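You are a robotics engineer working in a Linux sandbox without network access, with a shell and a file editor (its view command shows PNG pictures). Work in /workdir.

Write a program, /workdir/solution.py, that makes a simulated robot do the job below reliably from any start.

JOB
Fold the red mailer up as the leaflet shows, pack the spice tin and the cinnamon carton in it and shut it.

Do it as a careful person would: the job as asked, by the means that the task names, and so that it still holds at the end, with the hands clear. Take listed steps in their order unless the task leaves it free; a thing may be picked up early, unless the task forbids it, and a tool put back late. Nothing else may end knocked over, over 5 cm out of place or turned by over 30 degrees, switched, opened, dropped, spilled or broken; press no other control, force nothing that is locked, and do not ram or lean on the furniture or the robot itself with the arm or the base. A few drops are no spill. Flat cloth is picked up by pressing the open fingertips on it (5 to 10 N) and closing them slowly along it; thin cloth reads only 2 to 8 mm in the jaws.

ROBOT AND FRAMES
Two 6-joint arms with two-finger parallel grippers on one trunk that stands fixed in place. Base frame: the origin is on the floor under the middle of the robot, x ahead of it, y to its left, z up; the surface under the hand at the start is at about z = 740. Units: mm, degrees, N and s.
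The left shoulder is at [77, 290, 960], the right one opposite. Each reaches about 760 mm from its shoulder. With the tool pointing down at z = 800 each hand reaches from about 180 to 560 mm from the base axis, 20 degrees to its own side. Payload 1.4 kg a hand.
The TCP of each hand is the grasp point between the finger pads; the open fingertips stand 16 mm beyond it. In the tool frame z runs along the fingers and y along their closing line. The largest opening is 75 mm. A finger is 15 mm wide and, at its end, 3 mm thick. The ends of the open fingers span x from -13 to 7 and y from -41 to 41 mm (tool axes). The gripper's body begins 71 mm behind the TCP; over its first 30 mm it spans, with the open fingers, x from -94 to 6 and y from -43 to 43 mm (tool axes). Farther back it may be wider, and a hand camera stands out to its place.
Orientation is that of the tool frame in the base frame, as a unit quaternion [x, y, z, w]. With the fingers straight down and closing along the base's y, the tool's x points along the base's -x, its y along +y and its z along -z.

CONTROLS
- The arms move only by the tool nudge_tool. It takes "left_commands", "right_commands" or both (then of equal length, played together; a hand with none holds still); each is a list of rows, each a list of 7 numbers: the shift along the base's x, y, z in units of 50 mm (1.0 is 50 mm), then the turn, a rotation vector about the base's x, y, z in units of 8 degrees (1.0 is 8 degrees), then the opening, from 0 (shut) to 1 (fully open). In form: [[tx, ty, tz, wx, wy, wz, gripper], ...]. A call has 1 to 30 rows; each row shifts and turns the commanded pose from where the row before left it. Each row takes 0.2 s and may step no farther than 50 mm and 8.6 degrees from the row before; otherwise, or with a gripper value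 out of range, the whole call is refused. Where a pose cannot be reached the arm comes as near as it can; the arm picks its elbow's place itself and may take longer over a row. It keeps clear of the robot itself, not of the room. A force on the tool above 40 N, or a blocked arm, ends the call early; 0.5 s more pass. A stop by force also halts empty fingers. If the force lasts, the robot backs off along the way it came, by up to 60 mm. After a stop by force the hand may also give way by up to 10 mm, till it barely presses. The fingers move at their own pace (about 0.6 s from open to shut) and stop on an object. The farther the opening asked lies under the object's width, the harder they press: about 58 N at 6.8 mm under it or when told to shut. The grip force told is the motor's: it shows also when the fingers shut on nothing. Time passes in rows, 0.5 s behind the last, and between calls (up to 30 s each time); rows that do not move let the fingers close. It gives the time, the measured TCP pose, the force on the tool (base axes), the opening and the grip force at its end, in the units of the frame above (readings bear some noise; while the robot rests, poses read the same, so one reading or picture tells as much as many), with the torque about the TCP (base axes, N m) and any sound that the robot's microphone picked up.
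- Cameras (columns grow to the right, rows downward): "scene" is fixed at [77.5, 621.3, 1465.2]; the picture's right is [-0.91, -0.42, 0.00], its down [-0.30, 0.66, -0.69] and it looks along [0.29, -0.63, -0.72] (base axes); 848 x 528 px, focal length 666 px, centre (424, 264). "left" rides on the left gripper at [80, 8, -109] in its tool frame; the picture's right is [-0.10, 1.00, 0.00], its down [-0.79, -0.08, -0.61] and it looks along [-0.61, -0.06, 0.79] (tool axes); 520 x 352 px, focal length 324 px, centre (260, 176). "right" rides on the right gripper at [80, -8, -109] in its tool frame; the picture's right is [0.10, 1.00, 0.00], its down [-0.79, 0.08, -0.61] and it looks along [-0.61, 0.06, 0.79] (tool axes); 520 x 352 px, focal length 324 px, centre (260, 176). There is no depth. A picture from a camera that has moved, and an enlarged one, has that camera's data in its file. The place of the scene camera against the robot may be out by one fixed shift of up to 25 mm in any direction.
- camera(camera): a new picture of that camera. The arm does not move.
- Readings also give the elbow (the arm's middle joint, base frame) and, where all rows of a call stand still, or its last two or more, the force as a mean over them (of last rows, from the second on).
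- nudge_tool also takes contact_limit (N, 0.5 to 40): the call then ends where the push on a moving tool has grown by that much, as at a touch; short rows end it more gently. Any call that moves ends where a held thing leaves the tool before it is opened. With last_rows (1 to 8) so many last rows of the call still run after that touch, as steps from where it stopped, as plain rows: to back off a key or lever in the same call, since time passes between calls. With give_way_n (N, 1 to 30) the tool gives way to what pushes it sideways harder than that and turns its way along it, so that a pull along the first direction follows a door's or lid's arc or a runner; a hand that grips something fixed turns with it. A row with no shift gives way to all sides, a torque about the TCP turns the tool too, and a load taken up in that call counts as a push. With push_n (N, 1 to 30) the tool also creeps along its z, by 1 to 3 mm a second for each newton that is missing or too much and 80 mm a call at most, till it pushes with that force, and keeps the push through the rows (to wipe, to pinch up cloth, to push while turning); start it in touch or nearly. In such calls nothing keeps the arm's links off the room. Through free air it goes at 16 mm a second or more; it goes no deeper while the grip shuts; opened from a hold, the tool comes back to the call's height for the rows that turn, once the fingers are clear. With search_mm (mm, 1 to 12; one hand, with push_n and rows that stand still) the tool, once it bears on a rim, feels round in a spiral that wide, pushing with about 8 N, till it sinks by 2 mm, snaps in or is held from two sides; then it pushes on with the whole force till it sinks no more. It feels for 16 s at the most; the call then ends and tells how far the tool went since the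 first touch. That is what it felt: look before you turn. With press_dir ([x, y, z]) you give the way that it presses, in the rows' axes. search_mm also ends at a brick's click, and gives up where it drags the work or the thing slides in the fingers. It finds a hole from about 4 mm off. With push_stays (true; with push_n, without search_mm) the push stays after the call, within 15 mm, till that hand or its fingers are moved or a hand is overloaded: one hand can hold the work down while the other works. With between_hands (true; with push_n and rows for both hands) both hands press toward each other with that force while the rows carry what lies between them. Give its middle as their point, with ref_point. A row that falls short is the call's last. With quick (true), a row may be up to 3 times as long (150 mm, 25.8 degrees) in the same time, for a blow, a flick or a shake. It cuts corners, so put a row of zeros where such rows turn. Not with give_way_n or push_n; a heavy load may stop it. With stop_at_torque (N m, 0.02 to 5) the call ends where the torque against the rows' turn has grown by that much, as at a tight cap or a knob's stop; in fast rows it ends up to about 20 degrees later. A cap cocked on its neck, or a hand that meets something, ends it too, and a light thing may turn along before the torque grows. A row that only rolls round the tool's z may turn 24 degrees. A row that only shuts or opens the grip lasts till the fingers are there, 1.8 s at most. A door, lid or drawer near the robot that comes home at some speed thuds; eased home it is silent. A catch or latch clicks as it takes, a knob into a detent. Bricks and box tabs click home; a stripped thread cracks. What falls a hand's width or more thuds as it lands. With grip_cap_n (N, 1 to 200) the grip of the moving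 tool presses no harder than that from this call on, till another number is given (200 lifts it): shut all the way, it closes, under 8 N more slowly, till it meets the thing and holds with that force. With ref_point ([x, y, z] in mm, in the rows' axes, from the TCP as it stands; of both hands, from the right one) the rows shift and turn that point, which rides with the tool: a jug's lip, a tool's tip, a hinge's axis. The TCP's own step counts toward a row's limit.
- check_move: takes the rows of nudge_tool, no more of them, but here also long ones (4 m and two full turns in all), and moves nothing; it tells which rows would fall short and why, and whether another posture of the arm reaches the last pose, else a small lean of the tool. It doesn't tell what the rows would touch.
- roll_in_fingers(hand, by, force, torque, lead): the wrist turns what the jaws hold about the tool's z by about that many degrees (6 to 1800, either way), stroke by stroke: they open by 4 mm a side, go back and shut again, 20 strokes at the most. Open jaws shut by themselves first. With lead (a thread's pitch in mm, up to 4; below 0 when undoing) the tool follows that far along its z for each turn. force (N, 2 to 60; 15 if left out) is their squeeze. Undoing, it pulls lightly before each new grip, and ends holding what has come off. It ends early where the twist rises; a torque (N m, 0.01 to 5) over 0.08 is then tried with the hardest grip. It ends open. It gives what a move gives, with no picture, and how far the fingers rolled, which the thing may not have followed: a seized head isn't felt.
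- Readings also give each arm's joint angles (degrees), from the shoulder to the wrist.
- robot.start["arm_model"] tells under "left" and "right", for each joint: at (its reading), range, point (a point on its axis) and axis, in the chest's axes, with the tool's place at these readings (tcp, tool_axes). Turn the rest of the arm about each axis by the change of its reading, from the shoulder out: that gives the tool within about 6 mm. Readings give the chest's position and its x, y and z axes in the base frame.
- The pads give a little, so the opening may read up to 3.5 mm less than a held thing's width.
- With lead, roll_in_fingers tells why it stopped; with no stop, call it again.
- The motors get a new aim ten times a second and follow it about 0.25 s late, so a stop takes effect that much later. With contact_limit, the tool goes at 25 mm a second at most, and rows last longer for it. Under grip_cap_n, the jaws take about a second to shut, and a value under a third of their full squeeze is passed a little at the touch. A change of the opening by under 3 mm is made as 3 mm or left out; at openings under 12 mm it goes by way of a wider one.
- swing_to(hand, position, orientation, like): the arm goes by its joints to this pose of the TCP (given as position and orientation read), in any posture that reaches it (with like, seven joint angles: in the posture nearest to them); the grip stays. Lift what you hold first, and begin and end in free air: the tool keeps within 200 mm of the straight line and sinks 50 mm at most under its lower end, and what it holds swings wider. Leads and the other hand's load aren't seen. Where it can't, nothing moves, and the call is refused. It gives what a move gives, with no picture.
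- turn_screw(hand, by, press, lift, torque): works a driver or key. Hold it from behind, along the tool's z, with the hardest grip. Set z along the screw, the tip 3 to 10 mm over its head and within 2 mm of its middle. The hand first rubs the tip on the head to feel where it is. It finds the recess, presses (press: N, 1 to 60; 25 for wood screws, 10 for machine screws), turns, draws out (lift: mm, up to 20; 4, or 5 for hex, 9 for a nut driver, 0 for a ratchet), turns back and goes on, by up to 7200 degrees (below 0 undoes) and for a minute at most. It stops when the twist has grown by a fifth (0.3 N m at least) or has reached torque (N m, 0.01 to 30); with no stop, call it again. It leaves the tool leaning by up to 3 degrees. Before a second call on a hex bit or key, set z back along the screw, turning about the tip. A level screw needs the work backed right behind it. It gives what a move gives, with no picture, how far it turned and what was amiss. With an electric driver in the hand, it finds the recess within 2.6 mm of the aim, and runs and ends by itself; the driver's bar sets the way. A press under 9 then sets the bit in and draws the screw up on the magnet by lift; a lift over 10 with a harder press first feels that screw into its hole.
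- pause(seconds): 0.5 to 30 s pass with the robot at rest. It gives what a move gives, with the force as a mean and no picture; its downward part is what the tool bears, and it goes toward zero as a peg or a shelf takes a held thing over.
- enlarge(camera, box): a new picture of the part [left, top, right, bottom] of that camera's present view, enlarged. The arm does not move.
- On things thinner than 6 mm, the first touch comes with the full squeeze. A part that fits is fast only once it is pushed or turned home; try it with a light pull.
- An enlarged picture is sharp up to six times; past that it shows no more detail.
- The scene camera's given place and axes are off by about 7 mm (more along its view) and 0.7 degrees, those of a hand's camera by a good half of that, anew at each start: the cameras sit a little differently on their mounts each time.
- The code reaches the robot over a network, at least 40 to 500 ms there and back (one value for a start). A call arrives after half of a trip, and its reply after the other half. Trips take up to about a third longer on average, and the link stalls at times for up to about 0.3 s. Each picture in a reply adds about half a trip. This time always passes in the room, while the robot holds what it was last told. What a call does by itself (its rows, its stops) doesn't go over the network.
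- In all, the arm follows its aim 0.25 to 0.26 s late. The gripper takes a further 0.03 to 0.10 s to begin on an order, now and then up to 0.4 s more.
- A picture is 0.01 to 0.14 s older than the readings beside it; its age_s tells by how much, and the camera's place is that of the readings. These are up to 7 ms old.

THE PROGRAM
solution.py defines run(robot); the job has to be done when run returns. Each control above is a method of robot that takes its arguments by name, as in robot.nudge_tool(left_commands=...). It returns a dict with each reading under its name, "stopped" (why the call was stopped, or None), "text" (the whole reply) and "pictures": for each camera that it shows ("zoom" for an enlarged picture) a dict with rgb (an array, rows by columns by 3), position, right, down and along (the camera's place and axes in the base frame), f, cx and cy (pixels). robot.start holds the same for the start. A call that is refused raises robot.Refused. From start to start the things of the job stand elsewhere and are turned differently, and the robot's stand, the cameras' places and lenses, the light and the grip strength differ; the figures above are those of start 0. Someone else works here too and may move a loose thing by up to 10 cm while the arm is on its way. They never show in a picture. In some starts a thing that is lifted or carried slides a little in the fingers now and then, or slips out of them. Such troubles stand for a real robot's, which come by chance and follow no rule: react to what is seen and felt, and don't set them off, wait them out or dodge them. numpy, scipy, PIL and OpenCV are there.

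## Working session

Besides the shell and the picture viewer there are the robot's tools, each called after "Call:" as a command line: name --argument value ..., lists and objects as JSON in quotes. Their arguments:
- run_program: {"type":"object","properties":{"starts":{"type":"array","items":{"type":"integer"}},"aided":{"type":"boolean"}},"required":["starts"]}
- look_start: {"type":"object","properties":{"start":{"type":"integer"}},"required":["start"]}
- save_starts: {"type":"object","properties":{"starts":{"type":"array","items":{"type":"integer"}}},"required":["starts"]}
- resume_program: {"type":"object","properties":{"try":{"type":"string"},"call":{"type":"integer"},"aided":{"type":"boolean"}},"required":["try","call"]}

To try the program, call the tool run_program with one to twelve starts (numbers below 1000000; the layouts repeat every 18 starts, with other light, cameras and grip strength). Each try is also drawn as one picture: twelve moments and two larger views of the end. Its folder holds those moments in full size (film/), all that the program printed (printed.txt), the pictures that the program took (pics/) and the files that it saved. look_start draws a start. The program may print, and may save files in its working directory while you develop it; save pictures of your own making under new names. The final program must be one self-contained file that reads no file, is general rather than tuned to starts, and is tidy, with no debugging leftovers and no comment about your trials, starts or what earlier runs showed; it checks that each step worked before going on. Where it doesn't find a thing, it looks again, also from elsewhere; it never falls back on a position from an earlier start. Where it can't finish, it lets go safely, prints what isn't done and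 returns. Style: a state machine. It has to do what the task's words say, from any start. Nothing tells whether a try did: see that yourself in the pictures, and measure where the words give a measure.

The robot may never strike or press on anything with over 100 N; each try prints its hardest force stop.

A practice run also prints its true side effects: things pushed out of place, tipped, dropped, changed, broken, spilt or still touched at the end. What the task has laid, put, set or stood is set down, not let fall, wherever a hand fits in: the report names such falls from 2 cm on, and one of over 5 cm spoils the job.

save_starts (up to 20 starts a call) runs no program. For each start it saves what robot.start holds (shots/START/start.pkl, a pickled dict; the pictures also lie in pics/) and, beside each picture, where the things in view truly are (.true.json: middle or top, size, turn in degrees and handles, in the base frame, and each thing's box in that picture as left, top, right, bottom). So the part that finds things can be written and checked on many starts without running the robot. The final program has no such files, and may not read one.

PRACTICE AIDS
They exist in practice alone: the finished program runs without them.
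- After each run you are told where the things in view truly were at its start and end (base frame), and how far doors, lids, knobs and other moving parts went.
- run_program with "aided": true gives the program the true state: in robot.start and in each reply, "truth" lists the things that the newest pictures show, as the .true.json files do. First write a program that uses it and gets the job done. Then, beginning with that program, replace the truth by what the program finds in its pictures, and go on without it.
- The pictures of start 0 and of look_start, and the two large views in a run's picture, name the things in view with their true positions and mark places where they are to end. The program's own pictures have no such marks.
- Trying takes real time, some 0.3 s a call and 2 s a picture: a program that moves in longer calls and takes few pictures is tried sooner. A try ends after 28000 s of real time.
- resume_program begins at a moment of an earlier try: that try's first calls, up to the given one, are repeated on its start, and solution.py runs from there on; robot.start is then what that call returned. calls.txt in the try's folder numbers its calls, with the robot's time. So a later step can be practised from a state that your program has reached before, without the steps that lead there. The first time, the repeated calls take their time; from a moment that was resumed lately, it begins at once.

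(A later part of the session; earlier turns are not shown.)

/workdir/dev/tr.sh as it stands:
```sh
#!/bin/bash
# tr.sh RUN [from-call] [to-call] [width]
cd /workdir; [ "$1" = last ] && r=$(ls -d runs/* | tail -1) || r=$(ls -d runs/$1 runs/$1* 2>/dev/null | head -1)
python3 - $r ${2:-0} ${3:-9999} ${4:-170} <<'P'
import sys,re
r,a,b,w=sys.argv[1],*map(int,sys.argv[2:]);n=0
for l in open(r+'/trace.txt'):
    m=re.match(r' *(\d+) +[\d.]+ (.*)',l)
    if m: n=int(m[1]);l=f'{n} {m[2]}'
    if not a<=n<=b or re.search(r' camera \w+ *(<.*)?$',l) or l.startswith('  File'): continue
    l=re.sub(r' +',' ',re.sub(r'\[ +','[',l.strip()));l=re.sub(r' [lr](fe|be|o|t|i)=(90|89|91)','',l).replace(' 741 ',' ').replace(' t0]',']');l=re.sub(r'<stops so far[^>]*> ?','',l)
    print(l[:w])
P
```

```bash
cd /workdir && dev/tr.sh 076_start41 290 360 170
```

```text
fit 0.99/215 [390.7 -2.5 1.4] f=92 b=89 t=50 lw=92 rw=92
fit 1.00/198 [390. -1.3 1.3] f=92 b=89 t=50 lw=92 rw=92
--- lower_lid @290
291 lower_lid l:[32 74 215] lag[0 0 0] F[-1 2 0] w75 [393 1 3]
292 lower_lid l:[30 9 118] lag[-5 -7 -5] F[-1 4 7] w75 [400 -9 1] carton[431 -21 753 -90 0]in[31 -13 13] lid=3 tin[382 -5 753 -91 0]in[-18 4 13] TF=88
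293 lower_lid l:[37 10 114] lag[-14 -9 -1] F[1 3 15] w75 [400 -9 742 1] lid=1 TF=94
294 lower_lid l:[25 12 107] lag[-10 -10 -2] F[0 1 12] w75 [400 -9 1] lid=13
295 lower_lid l:[12 10 93] lag[-4 -8 2] F[-2 0 11] w75 [404 -11 0] BW=91 carton[434 -23 753 -91 0]in[30 -12 13] lid=28 tin[385 -6 753 -92 0]in[-19 5 13] TF=87
296 lower_lid l:[7 9 81] lag[-4 -7 3] F[-2 1 8] w75 [404 -11 0] lid=40
297 lower_lid l:[10 3 86] lag[-9 -1 -14] F[-1 3 12] w75 [407 -14 0] carton[437 -27 753 -91 0]in[30 -13 13] lid=44 tin[388 -10 753 -92 0]in[-19 4 13] TF=78
298 lower_lid l:[-32 72 189] lag[0 2 0] F[3 -3 1] w75 [402 -10 2] carton[433 -21 753 -89 0]in[31 -12 13] lid=21 tin[383 -6 753 -90 0]in[-19 5 13] TF=52
299 look_at_lid l:[11 150 229] lag[-1 0 1] F[-7 2 -4] w75 r:[10 -150 229] lag[0 0 1] F[-4 -1 -2] w75 [402 -10 2]
fit 0.84/164 [397.8 -17.9 0.8] f=92 b=89 l=24 t=51 lw=91 rw=92
fit 1.00/149 [396.4 -14.4 0.7] f=92 b=89 l=24 t=50 lw=91 rw=92
--- tuck_in @301
302 tuck_in l:[11 -11 229] lag[1 0 1] F[0 1 1] w63 r:[77 -4 39] lag[3 2 3] F[1 0 0] w0 [402 -10 2]
303 tuck_in l:[11 -12 185] lag[1 0 3] F[5 -3 2] w63 r:[63 -4 39] lag[0 2 3] F[5 -1 -2] w0 [401 -11 2]
304 tuck_in l:[10 -12 179] lag[2 1 1] F[2 -1 1] w63 r:[63 -4 38] lag[0 2 4] F[4 1 -3] w0 [401 -11 2] lid=23 TF=55
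305 tuck_in l:[-7 -11 159] lag[0 0 0] F[0 0 0] w60 r:[62 -4 39] lag[1 2 3] F[0 0 -1] w0 [400 -10 2] carton[431 -21 753 -89 0]in[31 -12 13] lid=32 TF=64
306 tuck_in l:[-19 -11 138] lag[-3 0 0] F[4 -1 2] w57 r:[62 -3 39] lag[1 1 3] F[6 0 -1] w0 [400 -10 2] lid=41 TF=74
307 tuck_in l:[-19 -11 131] lag[-5 0 -5] F[0 0 3] w52 r:[62 -3 39] lag[1 1 3] F[5 -1 -2] w0 [400 -10 2] lid=44 TF=79
308 tuck_in l:[-22 -11 127] lag[-3 0 -1] F[-1 1 3] w52 r:[62 -3 39] lag[1 1 3] F[1 -1 -3] w0 [400 -10 2] lid=47
309 tuck_in l:[-27 -10 117] lag[3 -1 4] F[4 -4 3] w47 r:[61 -3 39] lag[2 1 3] F[1 0 -1] w0 [400 -11 1] lid=55
310 tuck_in l:[-27 -10 117] lag[2 -1 4] F[-1 -1 2] w48 r:[62 -3 39] lag[1 1 3] F[5 -1 -1] w0 [400 -11 1]
311 tuck_in l:[-26 -10 117] lag[2 -1 3] F[1 -2 3] w47 r:[61 -3 39] lag[2 1 3] F[6 -1 -3] w0 [400 -10 2] tin[381 -6 753 -90 0]in[-19 5 13]
312 tuck_in l:[-26 -10 119] lag[1 -1 2] F[-2 1 1] w48 r:[61 -2 39] lag[2 0 3] F[2 -2 0] w0 [400 -11 2]
313 tuck_in l:[-28 -10 114] lag[5 -1 0] F[-1 -2 4] w40 r:[61 -1 39] lag[2 -1 3] F[7 -2 2] w0 [400 -11 2] lid=58 TF=90
314 tuck_in l:[-26 -10 114] lag[4 -1 0] F[-3 -1 3] w40 r:[61 -1 39] lag[2 -1 3] F[6 -2 -2] w0 [399 -11 2] TF=92
315 tuck_in l:[-25 -10 115] lag[2 -1 -1] F[-3 -1 3] w40 r:[61 -1 39] lag[2 -1 3] F[4 -2 0] w0 [399 -11 2] TF=95
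316 tuck_in l:[-27 -10 111] lag[-2 -1 -10] F[-4 1 6] w40 r:[61 -1 39] lag[2 -1 3] F[8 -1 0] w0 [399 -11 2] lid=60 TF=99
317 tuck_in l:[-28 -11 109] lag[-1 0 -8] F[-5 1 7] w40 r:[61 -1 39] lag[2 -1 3] F[4 -2 0] w0 [399 -11 2]
318 tuck_in l:[-29 -11 108] lag[0 0 -7] F[-7 2 6] w40 r:[61 0 39] lag[2 -2 3] F[8 -3 -2] w0 [399 -11 2]
319 tuck_in l:[-30 -12 105] lag[1 1 -4] F[-6 2 7] w40 r:[61 0 39] lag[2 -2 3] F[7 -3 -1] w0 [399 -11 2]
320 tuck_in l:[-32 -15 101] lag[-3 4 -14] F[-8 5 14] w41 r:[61 0 39] lag[2 -2 3] F[7 -2 0] w0 [399 -11 2] TF=102
321 tuck_in l:[-32 -14 101] lag[-3 3 -13] F[-8 5 18] w41 r:[61 -1 39] lag[2 -1 3] F[4 -1 0] w0 [399 -11 2]
322 tuck_in l:[-32 -15 99] lag[-3 3 -12] F[-10 9 19] w41 r:[61 -2 39] lag[2 0 3] F[1 -2 0] w0 [400 -11 2]
323 tuck_in l:[-32 -14 99] lag[-3 3 -12] F[-11 6 21] w41 r:[62 -2 39] lag[1 0 3] F[7 -1 -1] w0 [400 -11 2]
324 tuck_in l:[-44 -1 79] lag[2 -7 10] F[-3 3 2] w50 r:[64 -3 40] lag[1 1 2] F[-2 0 0] w0 [398 -6 0] carton[429 -18 753 -90 0]in[31 -12 13] LWT=82 lid=80 tin[379 -1 753 -
325 bear_on_lid l:[-44 -2 76] lag[-2 -6 -2] F[-2 2 16] w50 [398 -6 0] lid=87 TF=46
326 pause [398 -6 0] TF=42
327 bear_on_lid l:[-39 -7 159] lag[-1 -1 2] F[3 -1 -2] w50 [398 -6 0] lid=54 TF=48
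328 tuck_in r:[60 -205 99] lag[0 0 3] F[6 -2 -3] w0 [398 -6 0]
329 look_at_lid l:[10 148 231] lag[0 2 -1] F[-2 0 -2] w75 r:[10 -152 228] lag[0 2 2] F[-1 0 -2] w75 [398 -6 0]
fit 0.92/128 [394.9 -7.8 -1.2] f=92 b=89 l=56 t=46 lw=91 rw=92
fit 1.00/143 [395.2 -6.5 -0.7] f=92 b=89 l=56 t=46 lw=91 rw=91
--- tuck_in @331
332 tuck_in l:[-38 -12 169] lag[0 1 1] F[-2 2 -1] w64 r:[78 -3 39] lag[2 1 3] F[2 0 0] w0 [398 -6 0]
333 tuck_in l:[-37 -12 128] lag[-1 1 0] F[1 0 2] w64 r:[61 -4 37] lag[2 2 5] F[5 0 -3] w0 [398 -6 0]
334 tuck_in l:[-37 -13 122] lag[-1 2 -3] F[1 0 1] w64 r:[61 -4 37] lag[2 2 5] F[3 1 -2] w0 [398 -6 0] lid=57
335 tuck_in l:[-32 -11 112] lag[-5 0 2] F[5 -3 1] w60 r:[61 -4 38] lag[2 2 4] F[1 -1 -1] w0 [397 -6 0] lid=61 TF=53
336 tuck_in l:[-35 -10 112] lag[-2 -1 2] F[-2 1 -1] w60 r:[61 -3 39] lag[2 1 3] F[5 0 -4] w0 [397 -6 0]
337 tuck_in l:[-31 -11 111] lag[-4 0 1] F[3 -2 0] w57 r:[60 -3 38] lag[3 1 4] F[4 1 -2] w0 [396 -6 0] carton[427 -18 753 -90 0]in[31 -12 13] lid=64
338 tuck_in l:[-35 -12 110] lag[-2 0 2] F[3 -2 0] w57 r:[60 -4 38] lag[3 2 4] F[1 0 -1] w0 [396 -6 0]
339 tuck_in l:[-33 -10 108] lag[-1 -1 1] F[3 -2 1] w52 r:[60 -2 39] lag[3 0 3] F[1 1 -2] w0 [396 -6 0] lid=67 TF=55
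340 tuck_in l:[-28 -9 106] lag[-4 -2 2] F[3 -3 1] w47 r:[60 -2 38] lag[3 0 4] F[2 -1 0] w0 [397 -6 0] lid=73 TF=57
341 tuck_in l:[-29 -11 106] lag[-3 0 2] F[1 -2 0] w47 r:[60 -2 39] lag[3 0 3] F[-1 0 0] w0 [397 -6 0]
342 tuck_in l:[-31 -11 102] lag[5 0 4] F[2 -5 1] w39 r:[60 -1 39] lag[3 -1 3] F[4 -1 -1] w0 [397 -6 1] lid=76
343 tuck_in l:[-31 -11 102] lag[5 0 4] F[-5 1 -1] w39 r:[60 -1 39] lag[3 -1 3] F[7 0 -1] w0 [397 -6 1]
344 tuck_in l:[-30 -12 105] lag[4 1 1] F[-5 0 -1] w39 r:[60 -1 39] lag[3 -1 3] F[5 -1 -1] w0 [397 -6 1]
345 tuck_in l:[-21 -12 109] lag[-5 0 -3] F[-3 0 -2] w39 r:[55 0 39] lag[8 -2 3] F[-1 -3 2] w0 [392 -6 742 1] carton[423 -18 753 -89 0]in[31 -13 13] lid=71 RWT=83 tin[373 
346 tuck_in l:[-7 -11 117] lag[-27 0 -16] F[3 -4 0] w39 r:[45 4 40] lag[18 -6 2] F[2 -1 1] w0 [381 -5 3] carton[412 -16 753 -88 0]in[30 -13 13] lid=61 tin[362 -1 753 -89 
347 tuck_in l:[-43 -8 94] lag[0 -3 7] F[0 0 0] w39 r:[56 0 39] lag[7 -2 3] F[-3 1 -1] w0 [364 -4 0] carton[395 -17 753 -91 0]in[31 -13 13] lid=79 tin[345 1 753 -92 0]in[-
348 tuck_in l:[-35 -13 98] lag[2 2 3] F[-3 2 0] w39 r:[56 0 39] lag[7 -2 3] F[-1 1 -2] w0 [364 -4 0] lid=75
349 tuck_in l:[-32 -14 100] lag[-1 2 1] F[-1 1 0] w39 r:[57 0 39] lag[6 -2 3] F[0 0 -2] w0 [364 -4 0] lid=73
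350 tuck_in l:[-32 -15 92] lag[-5 4 -5] F[3 -1 3] w42 r:[57 0 40] lag[6 -2 2] F[0 0 -1] w0 [364 -4 0] lid=81
351 tuck_in l:[-35 -13 88] lag[-2 2 -1] F[0 2 2] w42 r:[62 -2 40] lag[1 0 2] F[3 1 -2] w0 [364 -4 0] lid=84
352 tuck_in l:[-42 -7 82] lag[0 -2 7] F[-2 1 1] w50 r:[64 -2 39] lag[3 1 3] F[-1 1 -1] w0 [355 -1 -2] carton[387 -15 753 -93 0]in[32 -13 13] tin[338 4 753 -94 0]in[-17 4 
353 bear_on_lid l:[-43 -6 75] lag[-3 -2 -1] F[-2 2 14] w50 [354 -1 -3] lid=86 TF=52
354 pause [354 -1 -3]
355 bear_on_lid l:[-40 -8 159] lag[-1 0 2] F[-3 1 -2] w50 [354 -1 -3] lid=54
356 tuck_in r:[59 -206 101] lag[1 1 1] F[-2 2 1] w0 [354 -1 -3]
357 look_at_lid l:[11 149 228] lag[-1 1 2] F[2 -1 -1] w75 r:[9 -152 228] lag[1 2 2] F[5 2 2] w75 [354 -1 -3]
fit 0.94/94 [351.8 -1.8 -4.9] f=92 b=89 l=56 t=48 lw=91 rw=91
fit 1.00/113 [351.9 -0.6 -4.5] f=92 b=89 l=56 t=48 lw=91 rw=91
--- tuck_in @359
360 tuck_in l:[-38 -11 167] lag[0 -1 1] F[1 0 1] w63 r:[80 -3 43] lag[0 1 -1] F[-1 0 2] w0 [354 -1 -3]
```

```bash
cd /workdir && f(){ dev/tr.sh $1 $2 $3 250 | sed -E 's/ r:\[[^]]*\] lag\[[^]]*\] F\[[^]]*\] w[0-9]+//; s/ (tin|carton)\[[^]]*\](in\[[^]]*\])?//g' | cut -c1-120; }; echo 51; f 076_start51 315 350; echo 48; f 076_start48 308 362
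```

```text
51
315 lower_lid l:[-32 73 188] lag[0 1 0] F[1 -3 0] w75 [406 -16 -2] FW=89 lid=23 TF=48
316 look_at_lid l:[10 151 229] lag[0 -1 1] F[-7 2 -3] w75 [406 -16 -2]
fit 0.91/167 [403.1 -24.1 -1.9] f=90 b=90 l=25 t=48 lw=91 rw=90
fit 0.93/146 [402.8 -21.4 -2. ] f=90 b=90 l=25 t=47 lw=91 rw=90
--- tuck_in @318
319 tuck_in l:[13 -12 234] lag[-1 1 0] F[-1 1 -1] w64 [406 -16 -2]
320 tuck_in l:[10 -11 190] lag[1 0 3] F[4 -2 0] w64 [405 -16 -2]
321 tuck_in l:[9 -11 182] lag[2 -1 2] F[5 -4 1] w64 [405 -16 -2] lid=24 TF=51
322 tuck_in l:[-7 -10 161] lag[-1 -2 1] F[4 -2 3] w60 [404 -16 -2] lid=35 TF=57
323 tuck_in l:[-21 -9 141] lag[-1 -2 -1] F[3 -1 3] w57 [404 -16 -2] lid=44 TF=64
324 tuck_in l:[-23 -8 132] lag[-1 -3 -3] F[-3 1 5] w52 [404 -16 -2] lid=46 TF=74
325 tuck_in l:[-23 -8 131] lag[-1 -3 -2] F[-3 3 3] w52 [404 -16 -2]
326 tuck_in l:[-24 -9 131] lag[0 -2 -2] F[-1 1 3] w52 [404 -16 -2]
327 tuck_in l:[-27 -8 123] lag[3 -3 -2] F[-5 2 3] w48 [404 -16 -2] lid=51 TF=78
328 tuck_in l:[-28 -8 120] lag[4 -3 0] F[-7 4 4] w48 [404 -16 -2]
329 tuck_in l:[-28 -8 119] lag[4 -3 1] F[-8 3 3] w48 [404 -16 -2] TF=81
330 tuck_in l:[-27 -9 120] lag[3 -3 1] F[-4 2 3] w48 [403 -15 -2] TF=83
331 tuck_in l:[-31 -9 110] lag[7 -2 4] F[-1 -1 3] w40 [403 -15 -1] lid=60 TF=95
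332 tuck_in l:[-28 -9 113] lag[4 -2 1] F[-3 2 2] w40 [402 -15 -1] lid=58 TF=100
333 tuck_in l:[-26 -9 114] lag[1 -2 0] F[-4 2 3] w40 [402 -15 -1] TF=103
334 tuck_in l:[-6 -18 121] lag[-26 6 -20] F[1 -3 1] w39 [386 -11 1] lid=30 TF=144
335 tuck_in l:[-29 -16 107] lag[-17 4 -6] F[1 -1 2] w40 [378 -7 1] lid=41 TF=139
336 tuck_in l:[-42 -14 97] lag[-7 1 4] F[4 -4 2] w40 [375 -5 0] lid=54 TF=135
337 tuck_in l:[-44 -12 94] lag[2 0 7] F[-4 3 5] w40 [375 -5 0] lid=58
338 tuck_in l:[-46 -14 84] lag[5 3 3] F[0 0 4] w40 [377 -6 0] lid=66
339 tuck_in l:[-44 -13 85] lag[4 1 2] F[-3 1 4] w40 [378 -6 0]
340 tuck_in l:[-40 -13 86] lag[-1 1 1] F[1 -1 2] w40 [381 -6 0] lid=64 TF=133
341 tuck_in l:[-35 -12 92] lag[-7 3 -3] F[-4 2 3] w48 [382 -5 0] lid=62 TF=119
342 bear_on_lid l:[-34 -11 72] lag[0 0 0] F[0 0 0] w50 <stopped:stopped in row 5 (left hand): the force on the tool pass
!!! Could not tuck the flap in: a move ended early: stopped in row 5 (left hand): the force on the tool passed its limit
--- tuck_in @342
343 let_go l:[-35 -10 72] lag[1 -1 -1] F[2 -1 1] w64 [395 -2 -1]
344 let_go l:[-30 33 211] lag[1 -3 7] F[-1 0 -3] w64 [395 -2 -1]
345 let_go [395 -2 -1]
346 let_go [395 -2 -1]
347 overview l:[-63 161 239] lag[2 -2 5] F[1 -1 1] w75 [395 -2 -1]
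fit 1.00/192 [397.5 -3.4 -1.5] f=90 b=90 l=90 t=120 lw=91 rw=90
fit 0.99/198 [396.1 -4.1 -1.6] f=90 b=90 l=91 t=120 lw=90 rw=90
fit 1.00/248 [395.9 -4.4 -1.6] f=90 b=90 l=91 t=120 lw=90 rw=90
--- tuck_in @350
48
308 lower_lid l:[-30 71 189] lag[-2 3 -1] F[2 -3 1] w74 [417 -18 -2] FW=89 lid=22 TF=51
309 look_at_lid l:[8 148 231] lag[2 2 -1] F[-7 1 -3] w74 [417 -18 -2]
fit 0.86/161 [407.7 -25.5 -0.7] f=90 b=89 l=24 t=50 lw=92 rw=92
fit 0.82/125 [408.4 -22.8 -0.8] f=90 b=89 l=24 t=50 lw=92 rw=92
--- tuck_in @311
312 tuck_in l:[13 -16 235] lag[-2 5 -1] F[-3 3 -2] w63 [417 -18 -2]
313 tuck_in l:[10 -13 188] lag[1 2 3] F[7 -5 2] w63 [413 -18 -2]
314 tuck_in l:[10 -14 182] lag[2 2 1] F[4 -3 1] w63 [413 -18 -2] lid=24 TF=54
315 tuck_in l:[10 -13 182] lag[2 2 1] F[0 0 -1] w63 [413 -18 -2]
316 tuck_in l:[-6 -12 165] lag[-2 1 -2] F[2 -2 3] w60 [412 -18 -2] lid=33 TF=61
317 tuck_in l:[-22 -11 143] lag[-1 0 -3] F[2 -2 3] w57 [412 -18 -2] lid=44 TF=70
318 tuck_in l:[-25 -10 133] lag[0 -2 -4] F[-1 -1 5] w53 [412 -18 -2] lid=47 TF=79
319 tuck_in l:[-28 -10 129] lag[3 -1 0] F[-1 -1 4] w53 [412 -18 -2] lid=49
320 tuck_in l:[-31 -9 120] lag[7 -2 1] F[-1 -1 4] w48 [412 -18 -2] lid=53 TF=87
321 tuck_in l:[-30 -9 119] lag[6 -2 1] F[-5 1 4] w48 [412 -18 -2]
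322 tuck_in l:[-29 -9 119] lag[4 -2 1] F[-2 -1 4] w48 [412 -18 -2] TF=92
323 tuck_in l:[-27 -9 121] lag[2 -2 0] F[-9 5 2] w48 [412 -19 -2] lid=51 TF=95
324 tuck_in l:[-12 -9 116] lag[-11 -2 -2] F[0 -4 1] w40 [404 -18 742 -1] lid=38 TF=138
325 tuck_in l:[-9 -10 116] lag[-21 -2 -2] F[2 -3 0] w40 [395 -17 0] lid=26 TF=143
326 tuck_in l:[-22 -13 113] lag[-16 1 1] F[4 -2 1] w40 [389 -17 -1] lid=30
327 tuck_in l:[-30 -14 111] lag[-7 3 3] F[4 -2 1] w39 [385 -18 0] lid=34
328 tuck_in l:[-38 -14 98] lag[4 3 3] F[2 -1 3] w39 [385 -18 0] lid=49
329 tuck_in l:[-35 -13 99] lag[0 0 0] F[-1 0 1] w39 <stopped:stopped in row 1 (left hand): the held thing left the tool;
330 tuck_in l:[-34 -13 100] lag[4 1 1] F[-2 2 2] w39 [386 -18 0] lid=46
331 tuck_in l:[-29 -13 100] lag[3 2 1] F[-4 2 2] w39 [390 -19 0]
332 tuck_in l:[-25 -17 94] lag[-7 5 -7] F[1 -1 2] w41 [395 -20 1]
333 tuck_in l:[-26 -16 93] lag[-6 5 -6] F[1 -1 4] w42 [395 -20 1]
334 tuck_in l:[-24 -15 91] lag[-2 3 -4] F[-2 2 5] w42 [395 -20 1]
335 tuck_in l:[-23 -15 88] lag[2 3 -1] F[-4 1 5] w42 [395 -20 1] lid=49 TF=145
336 tuck_in l:[-30 -14 97] lag[-13 6 -8] F[-2 3 4] w49 [396 -19 0] lid=38 TF=139
337 bear_on_lid l:[-19 -18 89] lag[-26 10 -16] F[-3 3 16] w50 [396 -19 742 0] lid=33 TF=149
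338 pause [396 -19 742 0]
339 bear_on_lid l:[-41 -6 159] lag[1 -3 2] F[1 -1 -1] w51 [375 -15 3] lid=21 TF=98
340 tuck_in [375 -15 3] lid=23 TF=97
341 look_at_lid l:[9 149 225] lag[1 1 5] F[1 -1 -1] w75 [375 -15 3] TF=88
fit 0.97/101 [367.3 -16.3 3.7] f=90 b=89 l=24 t=87 lw=93 rw=92
fit 1.00/141 [367.4 -15.9 3.9] f=90 b=90 l=24 t=87 lw=93 rw=92
--- tuck_in @343
344 tuck_in l:[6 -11 205] lag[-1 0 0] F[1 1 0] w51 [375 -15 3]
345 tuck_in l:[4 -11 163] lag[2 -1 0] F[1 -1 2] w51 [371 -15 3]
346 tuck_in l:[2 -11 156] lag[3 0 -1] F[1 -1 2] w51 [371 -15 3] lid=26
347 tuck_in l:[2 -10 156] lag[3 -1 0] F[-4 2 0] w51 [371 -15 2] TF=90
348 tuck_in l:[3 -10 156] lag[2 -1 0] F[0 0 1] w51 [370 -16 3] TF=91
349 tuck_in l:[-9 -11 142] lag[-1 0 0] F[3 -2 1] w51 [370 -16 3] lid=34 TF=98
350 tuck_in l:[-20 -12 130] lag[-1 0 -1] F[5 -3 1] w51 [370 -16 3] lid=41 TF=100
351 tuck_in l:[-22 -11 128] lag[-2 0 -3] F[4 -2 1] w51 [370 -16 3]
352 tuck_in l:[-23 -11 126] lag[-1 0 -1] F[-2 2 0] w51 [370 -16 3] TF=102
353 tuck_in l:[-23 -11 121] lag[-1 -1 0] F[3 -3 2] w46 [370 -16 3] lid=46 TF=111
354 tuck_in l:[-19 -9 113] lag[-4 -2 1] F[1 -3 2] w40 [370 -16 3] TF=130
355 tuck_in l:[-20 -10 112] lag[-3 -1 2] F[1 -2 2] w40 [370 -16 3]
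356 tuck_in l:[-20 -10 112] lag[-3 -1 2] F[0 0 0] w40 [370 -16 3]
357 tuck_in l:[-21 -13 106] lag[-8 2 -5] F[2 -2 1] w39 [369 -17 3] lid=48 TF=135
358 tuck_in l:[-23 -13 105] lag[-7 2 -4] F[4 -2 1] w40 [369 -17 3]
359 tuck_in l:[-28 -12 101] lag[-2 1 0] F[2 -3 1] w40 [368 -16 2] lid=53 TF=133
360 tuck_in l:[-34 -12 90] lag[1 1 -3] F[-1 2 7] w40 [368 -16 2] lid=62
361 tuck_in l:[-38 -10 90] lag[-4 2 -1] F[-4 2 4] w50 [368 -16 2] lid=66 TF=113
362 bear_on_lid l:[-41 -14 74] lag[0 0 0] F[2 -2 0] w50 <stopped:stopped in row 5 (left hand): the force on the tool pas
!!! Could not tuck the flap in: a move ended early: stopped in row 5 (left hand): the force on the tool passed its limit
--- tuck_in @362
```

```bash
cd /workdir && f(){ dev/tr.sh $1 $2 $3 250 | sed -E 's/ r:\[[^]]*\] lag\[[^]]*\] F\[[^]]*\] w[0-9]+//; s/ (tin|carton)\[[^]]*\](in\[[^]]*\])?//g' | cut -c1-120; }; echo 43; f 076_start43 310 342; grep -- '---' runs/076_start47/trace.txt | tail -6
```

```text
43
310 look_at_lid l:[8 149 228] lag[2 1 2] F[-6 1 -2] w75 [408 -15 0]
fit 0.94/173 [404. -14.1 0.8] f=92 b=89 l=23 t=52 lw=90 rw=90
fit 0.90/150 [404. -11.4 0.8] f=92 b=90 l=23 t=51 lw=90 rw=90
--- tuck_in @312
313 tuck_in l:[13 -13 231] lag[1 2 0] F[-3 2 -2] w63 [408 -15 0]
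314 tuck_in l:[11 -12 186] lag[4 1 4] F[8 -5 3] w63 [405 -15 0]
315 tuck_in l:[10 -12 181] lag[5 1 1] F[5 -2 3] w63 [405 -15 0] TF=55
316 tuck_in l:[12 -12 181] lag[2 0 0] F[6 -4 2] w63 [404 -15 0]
317 tuck_in l:[-6 -12 161] lag[-3 1 -2] F[4 -2 2] w60 [404 -15 0] lid=30 TF=65
318 tuck_in l:[-19 -11 139] lag[-4 0 -2] F[4 -3 3] w57 [404 -15 -1] lid=39 TF=78
319 tuck_in l:[-20 -11 138] lag[-3 0 -1] F[3 -2 1] w57 [403 -15 -1]
320 tuck_in l:[-22 -11 129] lag[-4 -1 -3] F[0 -1 4] w53 [403 -15 -1] lid=43 TF=86
321 tuck_in l:[-25 -11 124] lag[0 0 2] F[-2 2 2] w53 [403 -15 -1] lid=46
322 tuck_in l:[-29 -10 116] lag[4 -1 4] F[1 -3 3] w48 [403 -15 -1] lid=53
323 tuck_in l:[-29 -10 116] lag[4 -2 4] F[-3 0 2] w48 [403 -15 -1]
324 tuck_in l:[-28 -10 119] lag[3 -1 2] F[0 -2 1] w48 [403 -15 0]
325 tuck_in l:[-29 -10 113] lag[5 -1 1] F[-3 1 3] w40 [403 -15 0] lid=56 TF=103
326 tuck_in l:[-28 -10 113] lag[4 -2 1] F[-2 -1 3] w40 [403 -15 0] TF=106
327 tuck_in l:[-26 -10 114] lag[1 -1 0] F[-4 -1 3] w40 [402 -16 0] TF=110
328 tuck_in l:[-24 -12 108] lag[-8 1 -7] F[-2 -3 4] w40 [402 -16 0] lid=58 TF=126
329 tuck_in l:[-24 -12 105] lag[-8 0 -4] F[-1 -2 4] w39 [402 -16 0] lid=55 TF=124
330 tuck_in l:[-27 -12 104] lag[-5 1 -3] F[-1 0 4] w39 [401 -16 0] TF=120
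331 tuck_in l:[-28 -12 104] lag[-4 1 -3] F[-1 0 3] w39 [401 -16 0]
332 tuck_in l:[-32 -13 91] lag[-5 1 -4] F[-3 -1 5] w40 [401 -17 0] lid=63
333 tuck_in l:[-34 -13 90] lag[-4 2 -3] F[0 1 4] w40 [401 -17 0]
334 tuck_in l:[-34 -13 88] lag[-3 2 -1] F[-2 0 5] w40 [401 -17 0] lid=65
335 tuck_in l:[-37 -11 88] lag[-5 3 1] F[-3 3 2] w51 [400 -16 0] lid=69 TF=104
336 bear_on_lid l:[-42 -9 68] lag[-4 1 6] F[0 0 13] w51 [400 -15 0] FW=89 lid=91 TF=89
337 pause [400 -15 0]
338 bear_on_lid l:[-41 -8 159] lag[1 0 2] F[-1 0 -2] w51 [399 -15 0]
339 tuck_in [399 -15 0]
340 look_at_lid l:[8 150 227] lag[2 0 3] F[0 -1 -1] w75 [399 -15 0]
fit 0.98/165 [397.2 -10.9 0.2] f=92 b=90 l=87 t=90 lw=90 rw=90
fit 0.79/143 [397.8 -9.7 0.6] f=92 b=90 l=87 t=89 lw=90 rw=90
--- press_lid @342
--- lower_lid @293
--- tuck_in @304
--- tuck_in @339
--- press_lid @363
--- press_lid @370
--- end
```

```bash
cd /workdir && dev/tr.sh 076_start51 341 343 400; dev/tr.sh 076_start51 333 335 400;  dev/tr.sh 076_start48 362 370 400; ls runs/076_start51 runs/076_start51/pics | tail -22; cat dev/mont.py
```

```text
341 tuck_in l:[-35 -12 92] lag[-7 3 -3] F[-4 2 3] w48 r:[67 1 40] lag[5 -3 2] F[-1 0 -1] w0 [382 -5 0] carton[417 -15 753 -89 0]in[35 -10 13] lid=62 TF=119
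342 bear_on_lid l:[-34 -11 72] lag[0 0 0] F[0 0 0] w50 <stopped:stopped in row 5 (left hand): the force on the tool passed its limit at 40 > <stopped in row 5 (left hand):the force on the tool passed its limit at 40 N (the readings are from after> [391 -2 -1] carton[425 -13 753 -91 0]in[34 -10 13] LWT=79 lid=91 tin[375 7 753 -92 0]in[-16 9 13] TF=89
!!! Could not tuck the flap in: a move ended early: stopped in row 5 (left hand): the force on the tool passed its limit at 40 N (the readings are from after the stop); the commanded pose is now the measured one
--- tuck_in @342
343 let_go l:[-35 -10 72] lag[1 -1 -1] F[2 -1 1] w64 [395 -2 -1] carton[429 -13 753 -91 0]in[34 -10 13] tin[378 7 753 -92 0]in[-17 9 13]
333 tuck_in l:[-26 -9 114] lag[1 -2 0] F[-4 2 3] w40 r:[57 4 39] lag[6 -6 3] F[11 -3 -1] w0 [402 -15 -1] TF=103
334 tuck_in l:[-6 -18 121] lag[-26 6 -20] F[1 -3 1] w39 r:[42 11 40] lag[21 -13 2] F[6 -1 1] w0 [386 -11 1] carton[420 -20 753 -90 0]in[34 -10 13] lid=30 tin[370 -2 753 -90 0]in[-16 9 13] TF=144
335 tuck_in l:[-29 -16 107] lag[-17 4 -6] F[1 -1 2] w40 r:[38 9 40] lag[25 -11 2] F[-2 0 -1] w0 [378 -7 1] carton[413 -16 753 -90 0]in[35 -10 13] lid=41 tin[363 2 753 -90 0]in[-15 9 13] TF=139
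362 bear_on_lid l:[-41 -14 74] lag[0 0 0] F[2 -2 0] w50 <stopped:stopped in row 5 (left hand): the force on the tool passed its limit at 40 > <stopped in row 5 (left hand):the force on the tool passed its limit at 40 N (the readings are from after> [369 -17 3] lid=90 RWT=83 TF=90
!!! Could not tuck the flap in: a move ended early: stopped in row 5 (left hand): the force on the tool passed its limit at 40 N (the readings are from after the stop); the commanded pose is now the measured one
--- tuck_in @362
363 let_go l:[-43 -13 74] lag[1 -1 0] F[-1 0 0] w64 [371 -16 3] carton[402 -20 753 90 0]in[31 -6 13] TF=88
364 let_go l:[-38 34 215] lag[3 -7 5] F[-3 2 -2] w64 [371 -16 3]
365 let_go r:[61 -2 39] lag[0 0 0] F[1 1 0] w14 [371 -16 3]
366 let_go r:[62 -67 155] lag[-1 1 2] F[2 0 -2] w14 [369 -18 2] carton[400 -22 753 89 0]in[31 -5 13]
367 overview l:[-23 162 240] lag[4 -4 4] F[-1 -1 -1] w75 r:[-38 -124 243] lag[0 2 1] F[1 -2 -1] w74 [369 -18 2]
fit 0.99/146 [360.6 -17.9 3.2] f=90 b=90 l=88 t=88 lw=93 rw=92
fit 1.00/136 [359.9 -19.3 3. ] f=90 b=90 l=86 t=88 lw=93 rw=91
fit 1.00/233 [361. -19.2 2.9] f=90 b=90 l=86 t=89 lw=93 rw=91
--- tuck_in @370
410_right.json
410_right.png
411_scene.json
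411_scene.png
413_left.json
413_left.png
414_right.json
414_right.png
415_scene.json
415_scene.png
417_left.json
417_left.png
418_right.json
418_right.png
419_scene.json
419_scene.png
423_left.json
423_left.png
424_right.json
424_right.png
425_scene.json
425_scene.png
import sys,glob,cv2,numpy as np,os
def mont(files,cols=3,w=630,out='pics/m.png',gain=1.0,labels=None):
    ims=[]
    for i,f in enumerate(files):
        im=cv2.imread(f) if isinstance(f,str) else f
        h=int(w*528/848)
        s=min(w/im.shape[1],h/im.shape[0]);im=cv2.resize(im,None,fx=s,fy=s,interpolation=cv2.INTER_AREA if s<1 else cv2.INTER_CUBIC)
        im=np.clip(im*gain,0,255).astype(np.uint8)
        c=np.zeros((h,w,3),np.uint8);c[:im.shape[0],:im.shape[1]]=im[:h,:w]
        t=labels[i] if labels else (os.path.basename(f)[:-4] if isinstance(f,str) else str(i))
        cv2.putText(c,t,(4,16),0,0.5,(0,0,0),3);cv2.putText(c,t,(4,16),0,0.5,(0,255,255),1)
        ims.append(c)
    while len(ims)%cols: ims.append(ims[0]*0)
    cv2.imwrite(out,np.vstack([np.hstack(ims[i:i+cols]) for i in range(0,len(ims),cols)]))
if __name__=='__main__':
    run=sorted(glob.glob('runs/%s*'%sys.argv[1]))[-1] if sys.argv[1]!='last' else sorted(glob.glob('runs/*'))[-1]
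    pat=sys.argv[2] if len(sys.argv)>2 else '*'
    fs=[f for f in sorted(glob.glob(f'{run}/pics/*{pat}*.png')) if not os.path.basename(f).startswith('000')]
    sl=sys.argv[3] if len(sys.argv)>3 else ':'
    fs=eval(f'fs[{sl}]') if ':' in sl else [fs[int(i)] for i in sl.split(',')]
    cols=int(sys.argv[4]) if len(sys.argv)>4 else 3
    w=int(sys.argv[5]) if len(sys.argv)>5 else 520
    mont(fs,cols,w,gain=float(sys.argv[6]) if len(sys.argv)>6 else 1.0);print(run,len(fs))
```

```bash
cd /workdir && sed -n 1,177p src/a_geometry.py | sed -n 75,177p
```

```text
DOWN = frame(-Z, -X)

# ---------------------------------------------------------------- the arms

JOINT_LOW = vec(-148, -88, 2, -88, 2, -118)
JOINT_HIGH = vec(173, 118, 175, 88, 178, 118)
UPPER_ARM, FOREARM, WRIST_LINK = 264.0, 252.24, 73.9


def arm_posture(hand, T):
    """For a tool pose: the room left to the nearest limit, and a point on and the axis of each joint."""
    mirror = vec(1, SIGN[hand], 1)
    x, z = T[:3, 0] * mirror, T[:3, 2] * mirror
    base = vec(60, 300, 960)
    wrist = T[:3, 3] * mirror - 166.5 * z - 44 * x
    out = unit((wrist - base) * vec(1, 1, 0))
    across = vec(-out[1], out[0], 0)
    link = unit(z - (z @ across) * across)
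    normal = np.cross(link, across)
    shoulder, fore_end = base + 20 * out, wrist - WRIST_LINK * link
    r, h = (fore_end - shoulder) @ out, (fore_end - shoulder)[2]
    bend = np.arccos(np.clip((r * r + h * h - UPPER_ARM ** 2 - FOREARM ** 2) / (2 * UPPER_ARM * FOREARM), -1, 1))
    lift = np.arctan2(r, h) - np.arctan2(FOREARM * np.sin(bend), UPPER_ARM + FOREARM * np.cos(bend))
    elbow = shoulder + UPPER_ARM * (np.sin(lift) * out + np.cos(lift) * Z)
    pitch = np.arctan2(link @ out, link[2]) % (2 * np.pi)
    bend += np.radians(13.76)
    angles = np.degrees([-np.arctan2(out[1], out[0]), lift, bend, pitch - lift - bend,
                         np.arccos(-z @ across), np.arctan2(np.cross(normal, x) @ z, -normal @ x)])
    spare = min((angles - JOINT_LOW).min(), (JOINT_HIGH - angles).min(), (505 - np.hypot(r, h)) / 2)
    points = np.array([base, shoulder, elbow, fore_end, wrist, wrist]) * mirror
    axes = np.array([-Z, across, across, across, normal, -z]) * mirror * SIGN[hand]
    return spare, points, axes, angles


HULL = np.array([(x, side * y, z) for side in (1, -1)
                 for x, y, z in ((110, 20, -103), (110, 20, -131), (-94, 43, -54), (-94, 43, -101),
                                 (6, 43, -71), (-74, 25, -195), (-14, 25, -195))])
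TRUNK_FRONT, TRUNK_TOP = 158.0, 884.0


def room(hand, T):
    """How far a tool pose keeps from the arm's limits (degrees) and from the trunk's plate (2 mm to a degree)."""
    hull = apply(T, HULL)
    return min(arm_posture(hand, T)[0], np.maximum(hull[:, 0] - TRUNK_FRONT, hull[:, 2] - TRUNK_TOP).min() / 2)


# ---------------------------------------------------------------- the mailer
# Its frame lies on the table under the middle of the floor: u toward the lid, v to the left.

CARD = 2.8
HALF_DEPTH, HALF_WIDTH, HEIGHT, LID = 59.0, 98.3, 65.0, 114.5


def mirrored(half):
    return half + [(u, -v) for u, v in half[::-1] if v]


def blank_panels():
    """name: (parent, a point of its crease, its direction away from the crease, its outline), all when flat."""
    panels = {
        "floor": (None, (0, 0), (0, 0), mirrored([(59, 98.3), (-59, 98.3)])),
        "front": ("floor", (-59, 0), (-1, 0), mirrored([(-59, 95.5), (-124, 95.5), (-124, 10), (-117, 7), (-114, 0)])),
        "back": ("floor", (59, 0), (1, 0), mirrored([(124, 95.5), (59, 95.5)])),
        "lid": ("back", (124, 0), (1, 0), mirrored([(238.5, 87.8), (124, 87.8)])),
        "tuck": ("lid", (238.5, 0), (1, 0),
                 mirrored([(296.5, 59), (294.7, 68.2), (289.5, 76), (281.7, 81.2), (272.5, 83), (238.5, 83)])),
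    }
    ear = [(121.3, 95), (119.3, 125.5), (106, 150.2), (65.3, 150.2), (62, 146.7), (62, 95)]
    wing = [(231.3, 87), (211.8, 143.3), (174.5, 143.3), (160, 134.5), (148.7, 124.8), (138.5, 114.5),
            (131, 105), (127.5, 96), (127.5, 87)]
    for side, s in SIGN.items():
        for name, parent, v, outline in (
                ("front ear", "front", 95, [(-u, v) for u, v in ear]),
                ("back ear", "back", 95, ear),
                ("wing", "lid", 87, wing),
                ("outer", "floor", 98.3, [(60.2, 98.3), (60.2, 163.4), (-60.2, 163.4), (-60.2, 98.3)]),
                ("top", side + " outer", 163.4, [(56, 163.4), (56, 170.2), (-56, 170.2), (-56, 163.4)]),
                ("inner", side + " top", 170.2, [(56, 170.2), (52.7, 233.3), (-52.7, 233.3), (-56, 170.2)])):
            panels[f"{side} {name}"] = (parent, (0, s * v), (0, s), [(a, s * b) for a, b in outline])
    return {name: (parent, vec(*crease, CARD / 2), vec(*away, 0), np.array(outline, float))
            for name, (parent, crease, away, outline) in panels.items()}


PANELS = blank_panels()
CREASES = [name for name in PANELS if name != "floor"]
CREASE_AXIS = {name: np.cross(PANELS[name][2], Z) for name in CREASES}


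def panel_poses(angles):
    """Where each panel's flat coordinates lie in the mailer's frame when it is folded by these angles."""
    poses = {"floor": np.eye(4)}
    for name in CREASES:
        parent, crease = PANELS[name][:2]
        poses[name] = poses[parent] @ about(crease, CREASE_AXIS[name], angles.get(name, 0.0))
    return poses


def slab(outline, low, high):
    return np.array([[(u, v, z) for u, v in outline] for z in (low, high)], float)


SLABS = {name: slab(panel[3], 0, CARD) for name, panel in PANELS.items()}
```

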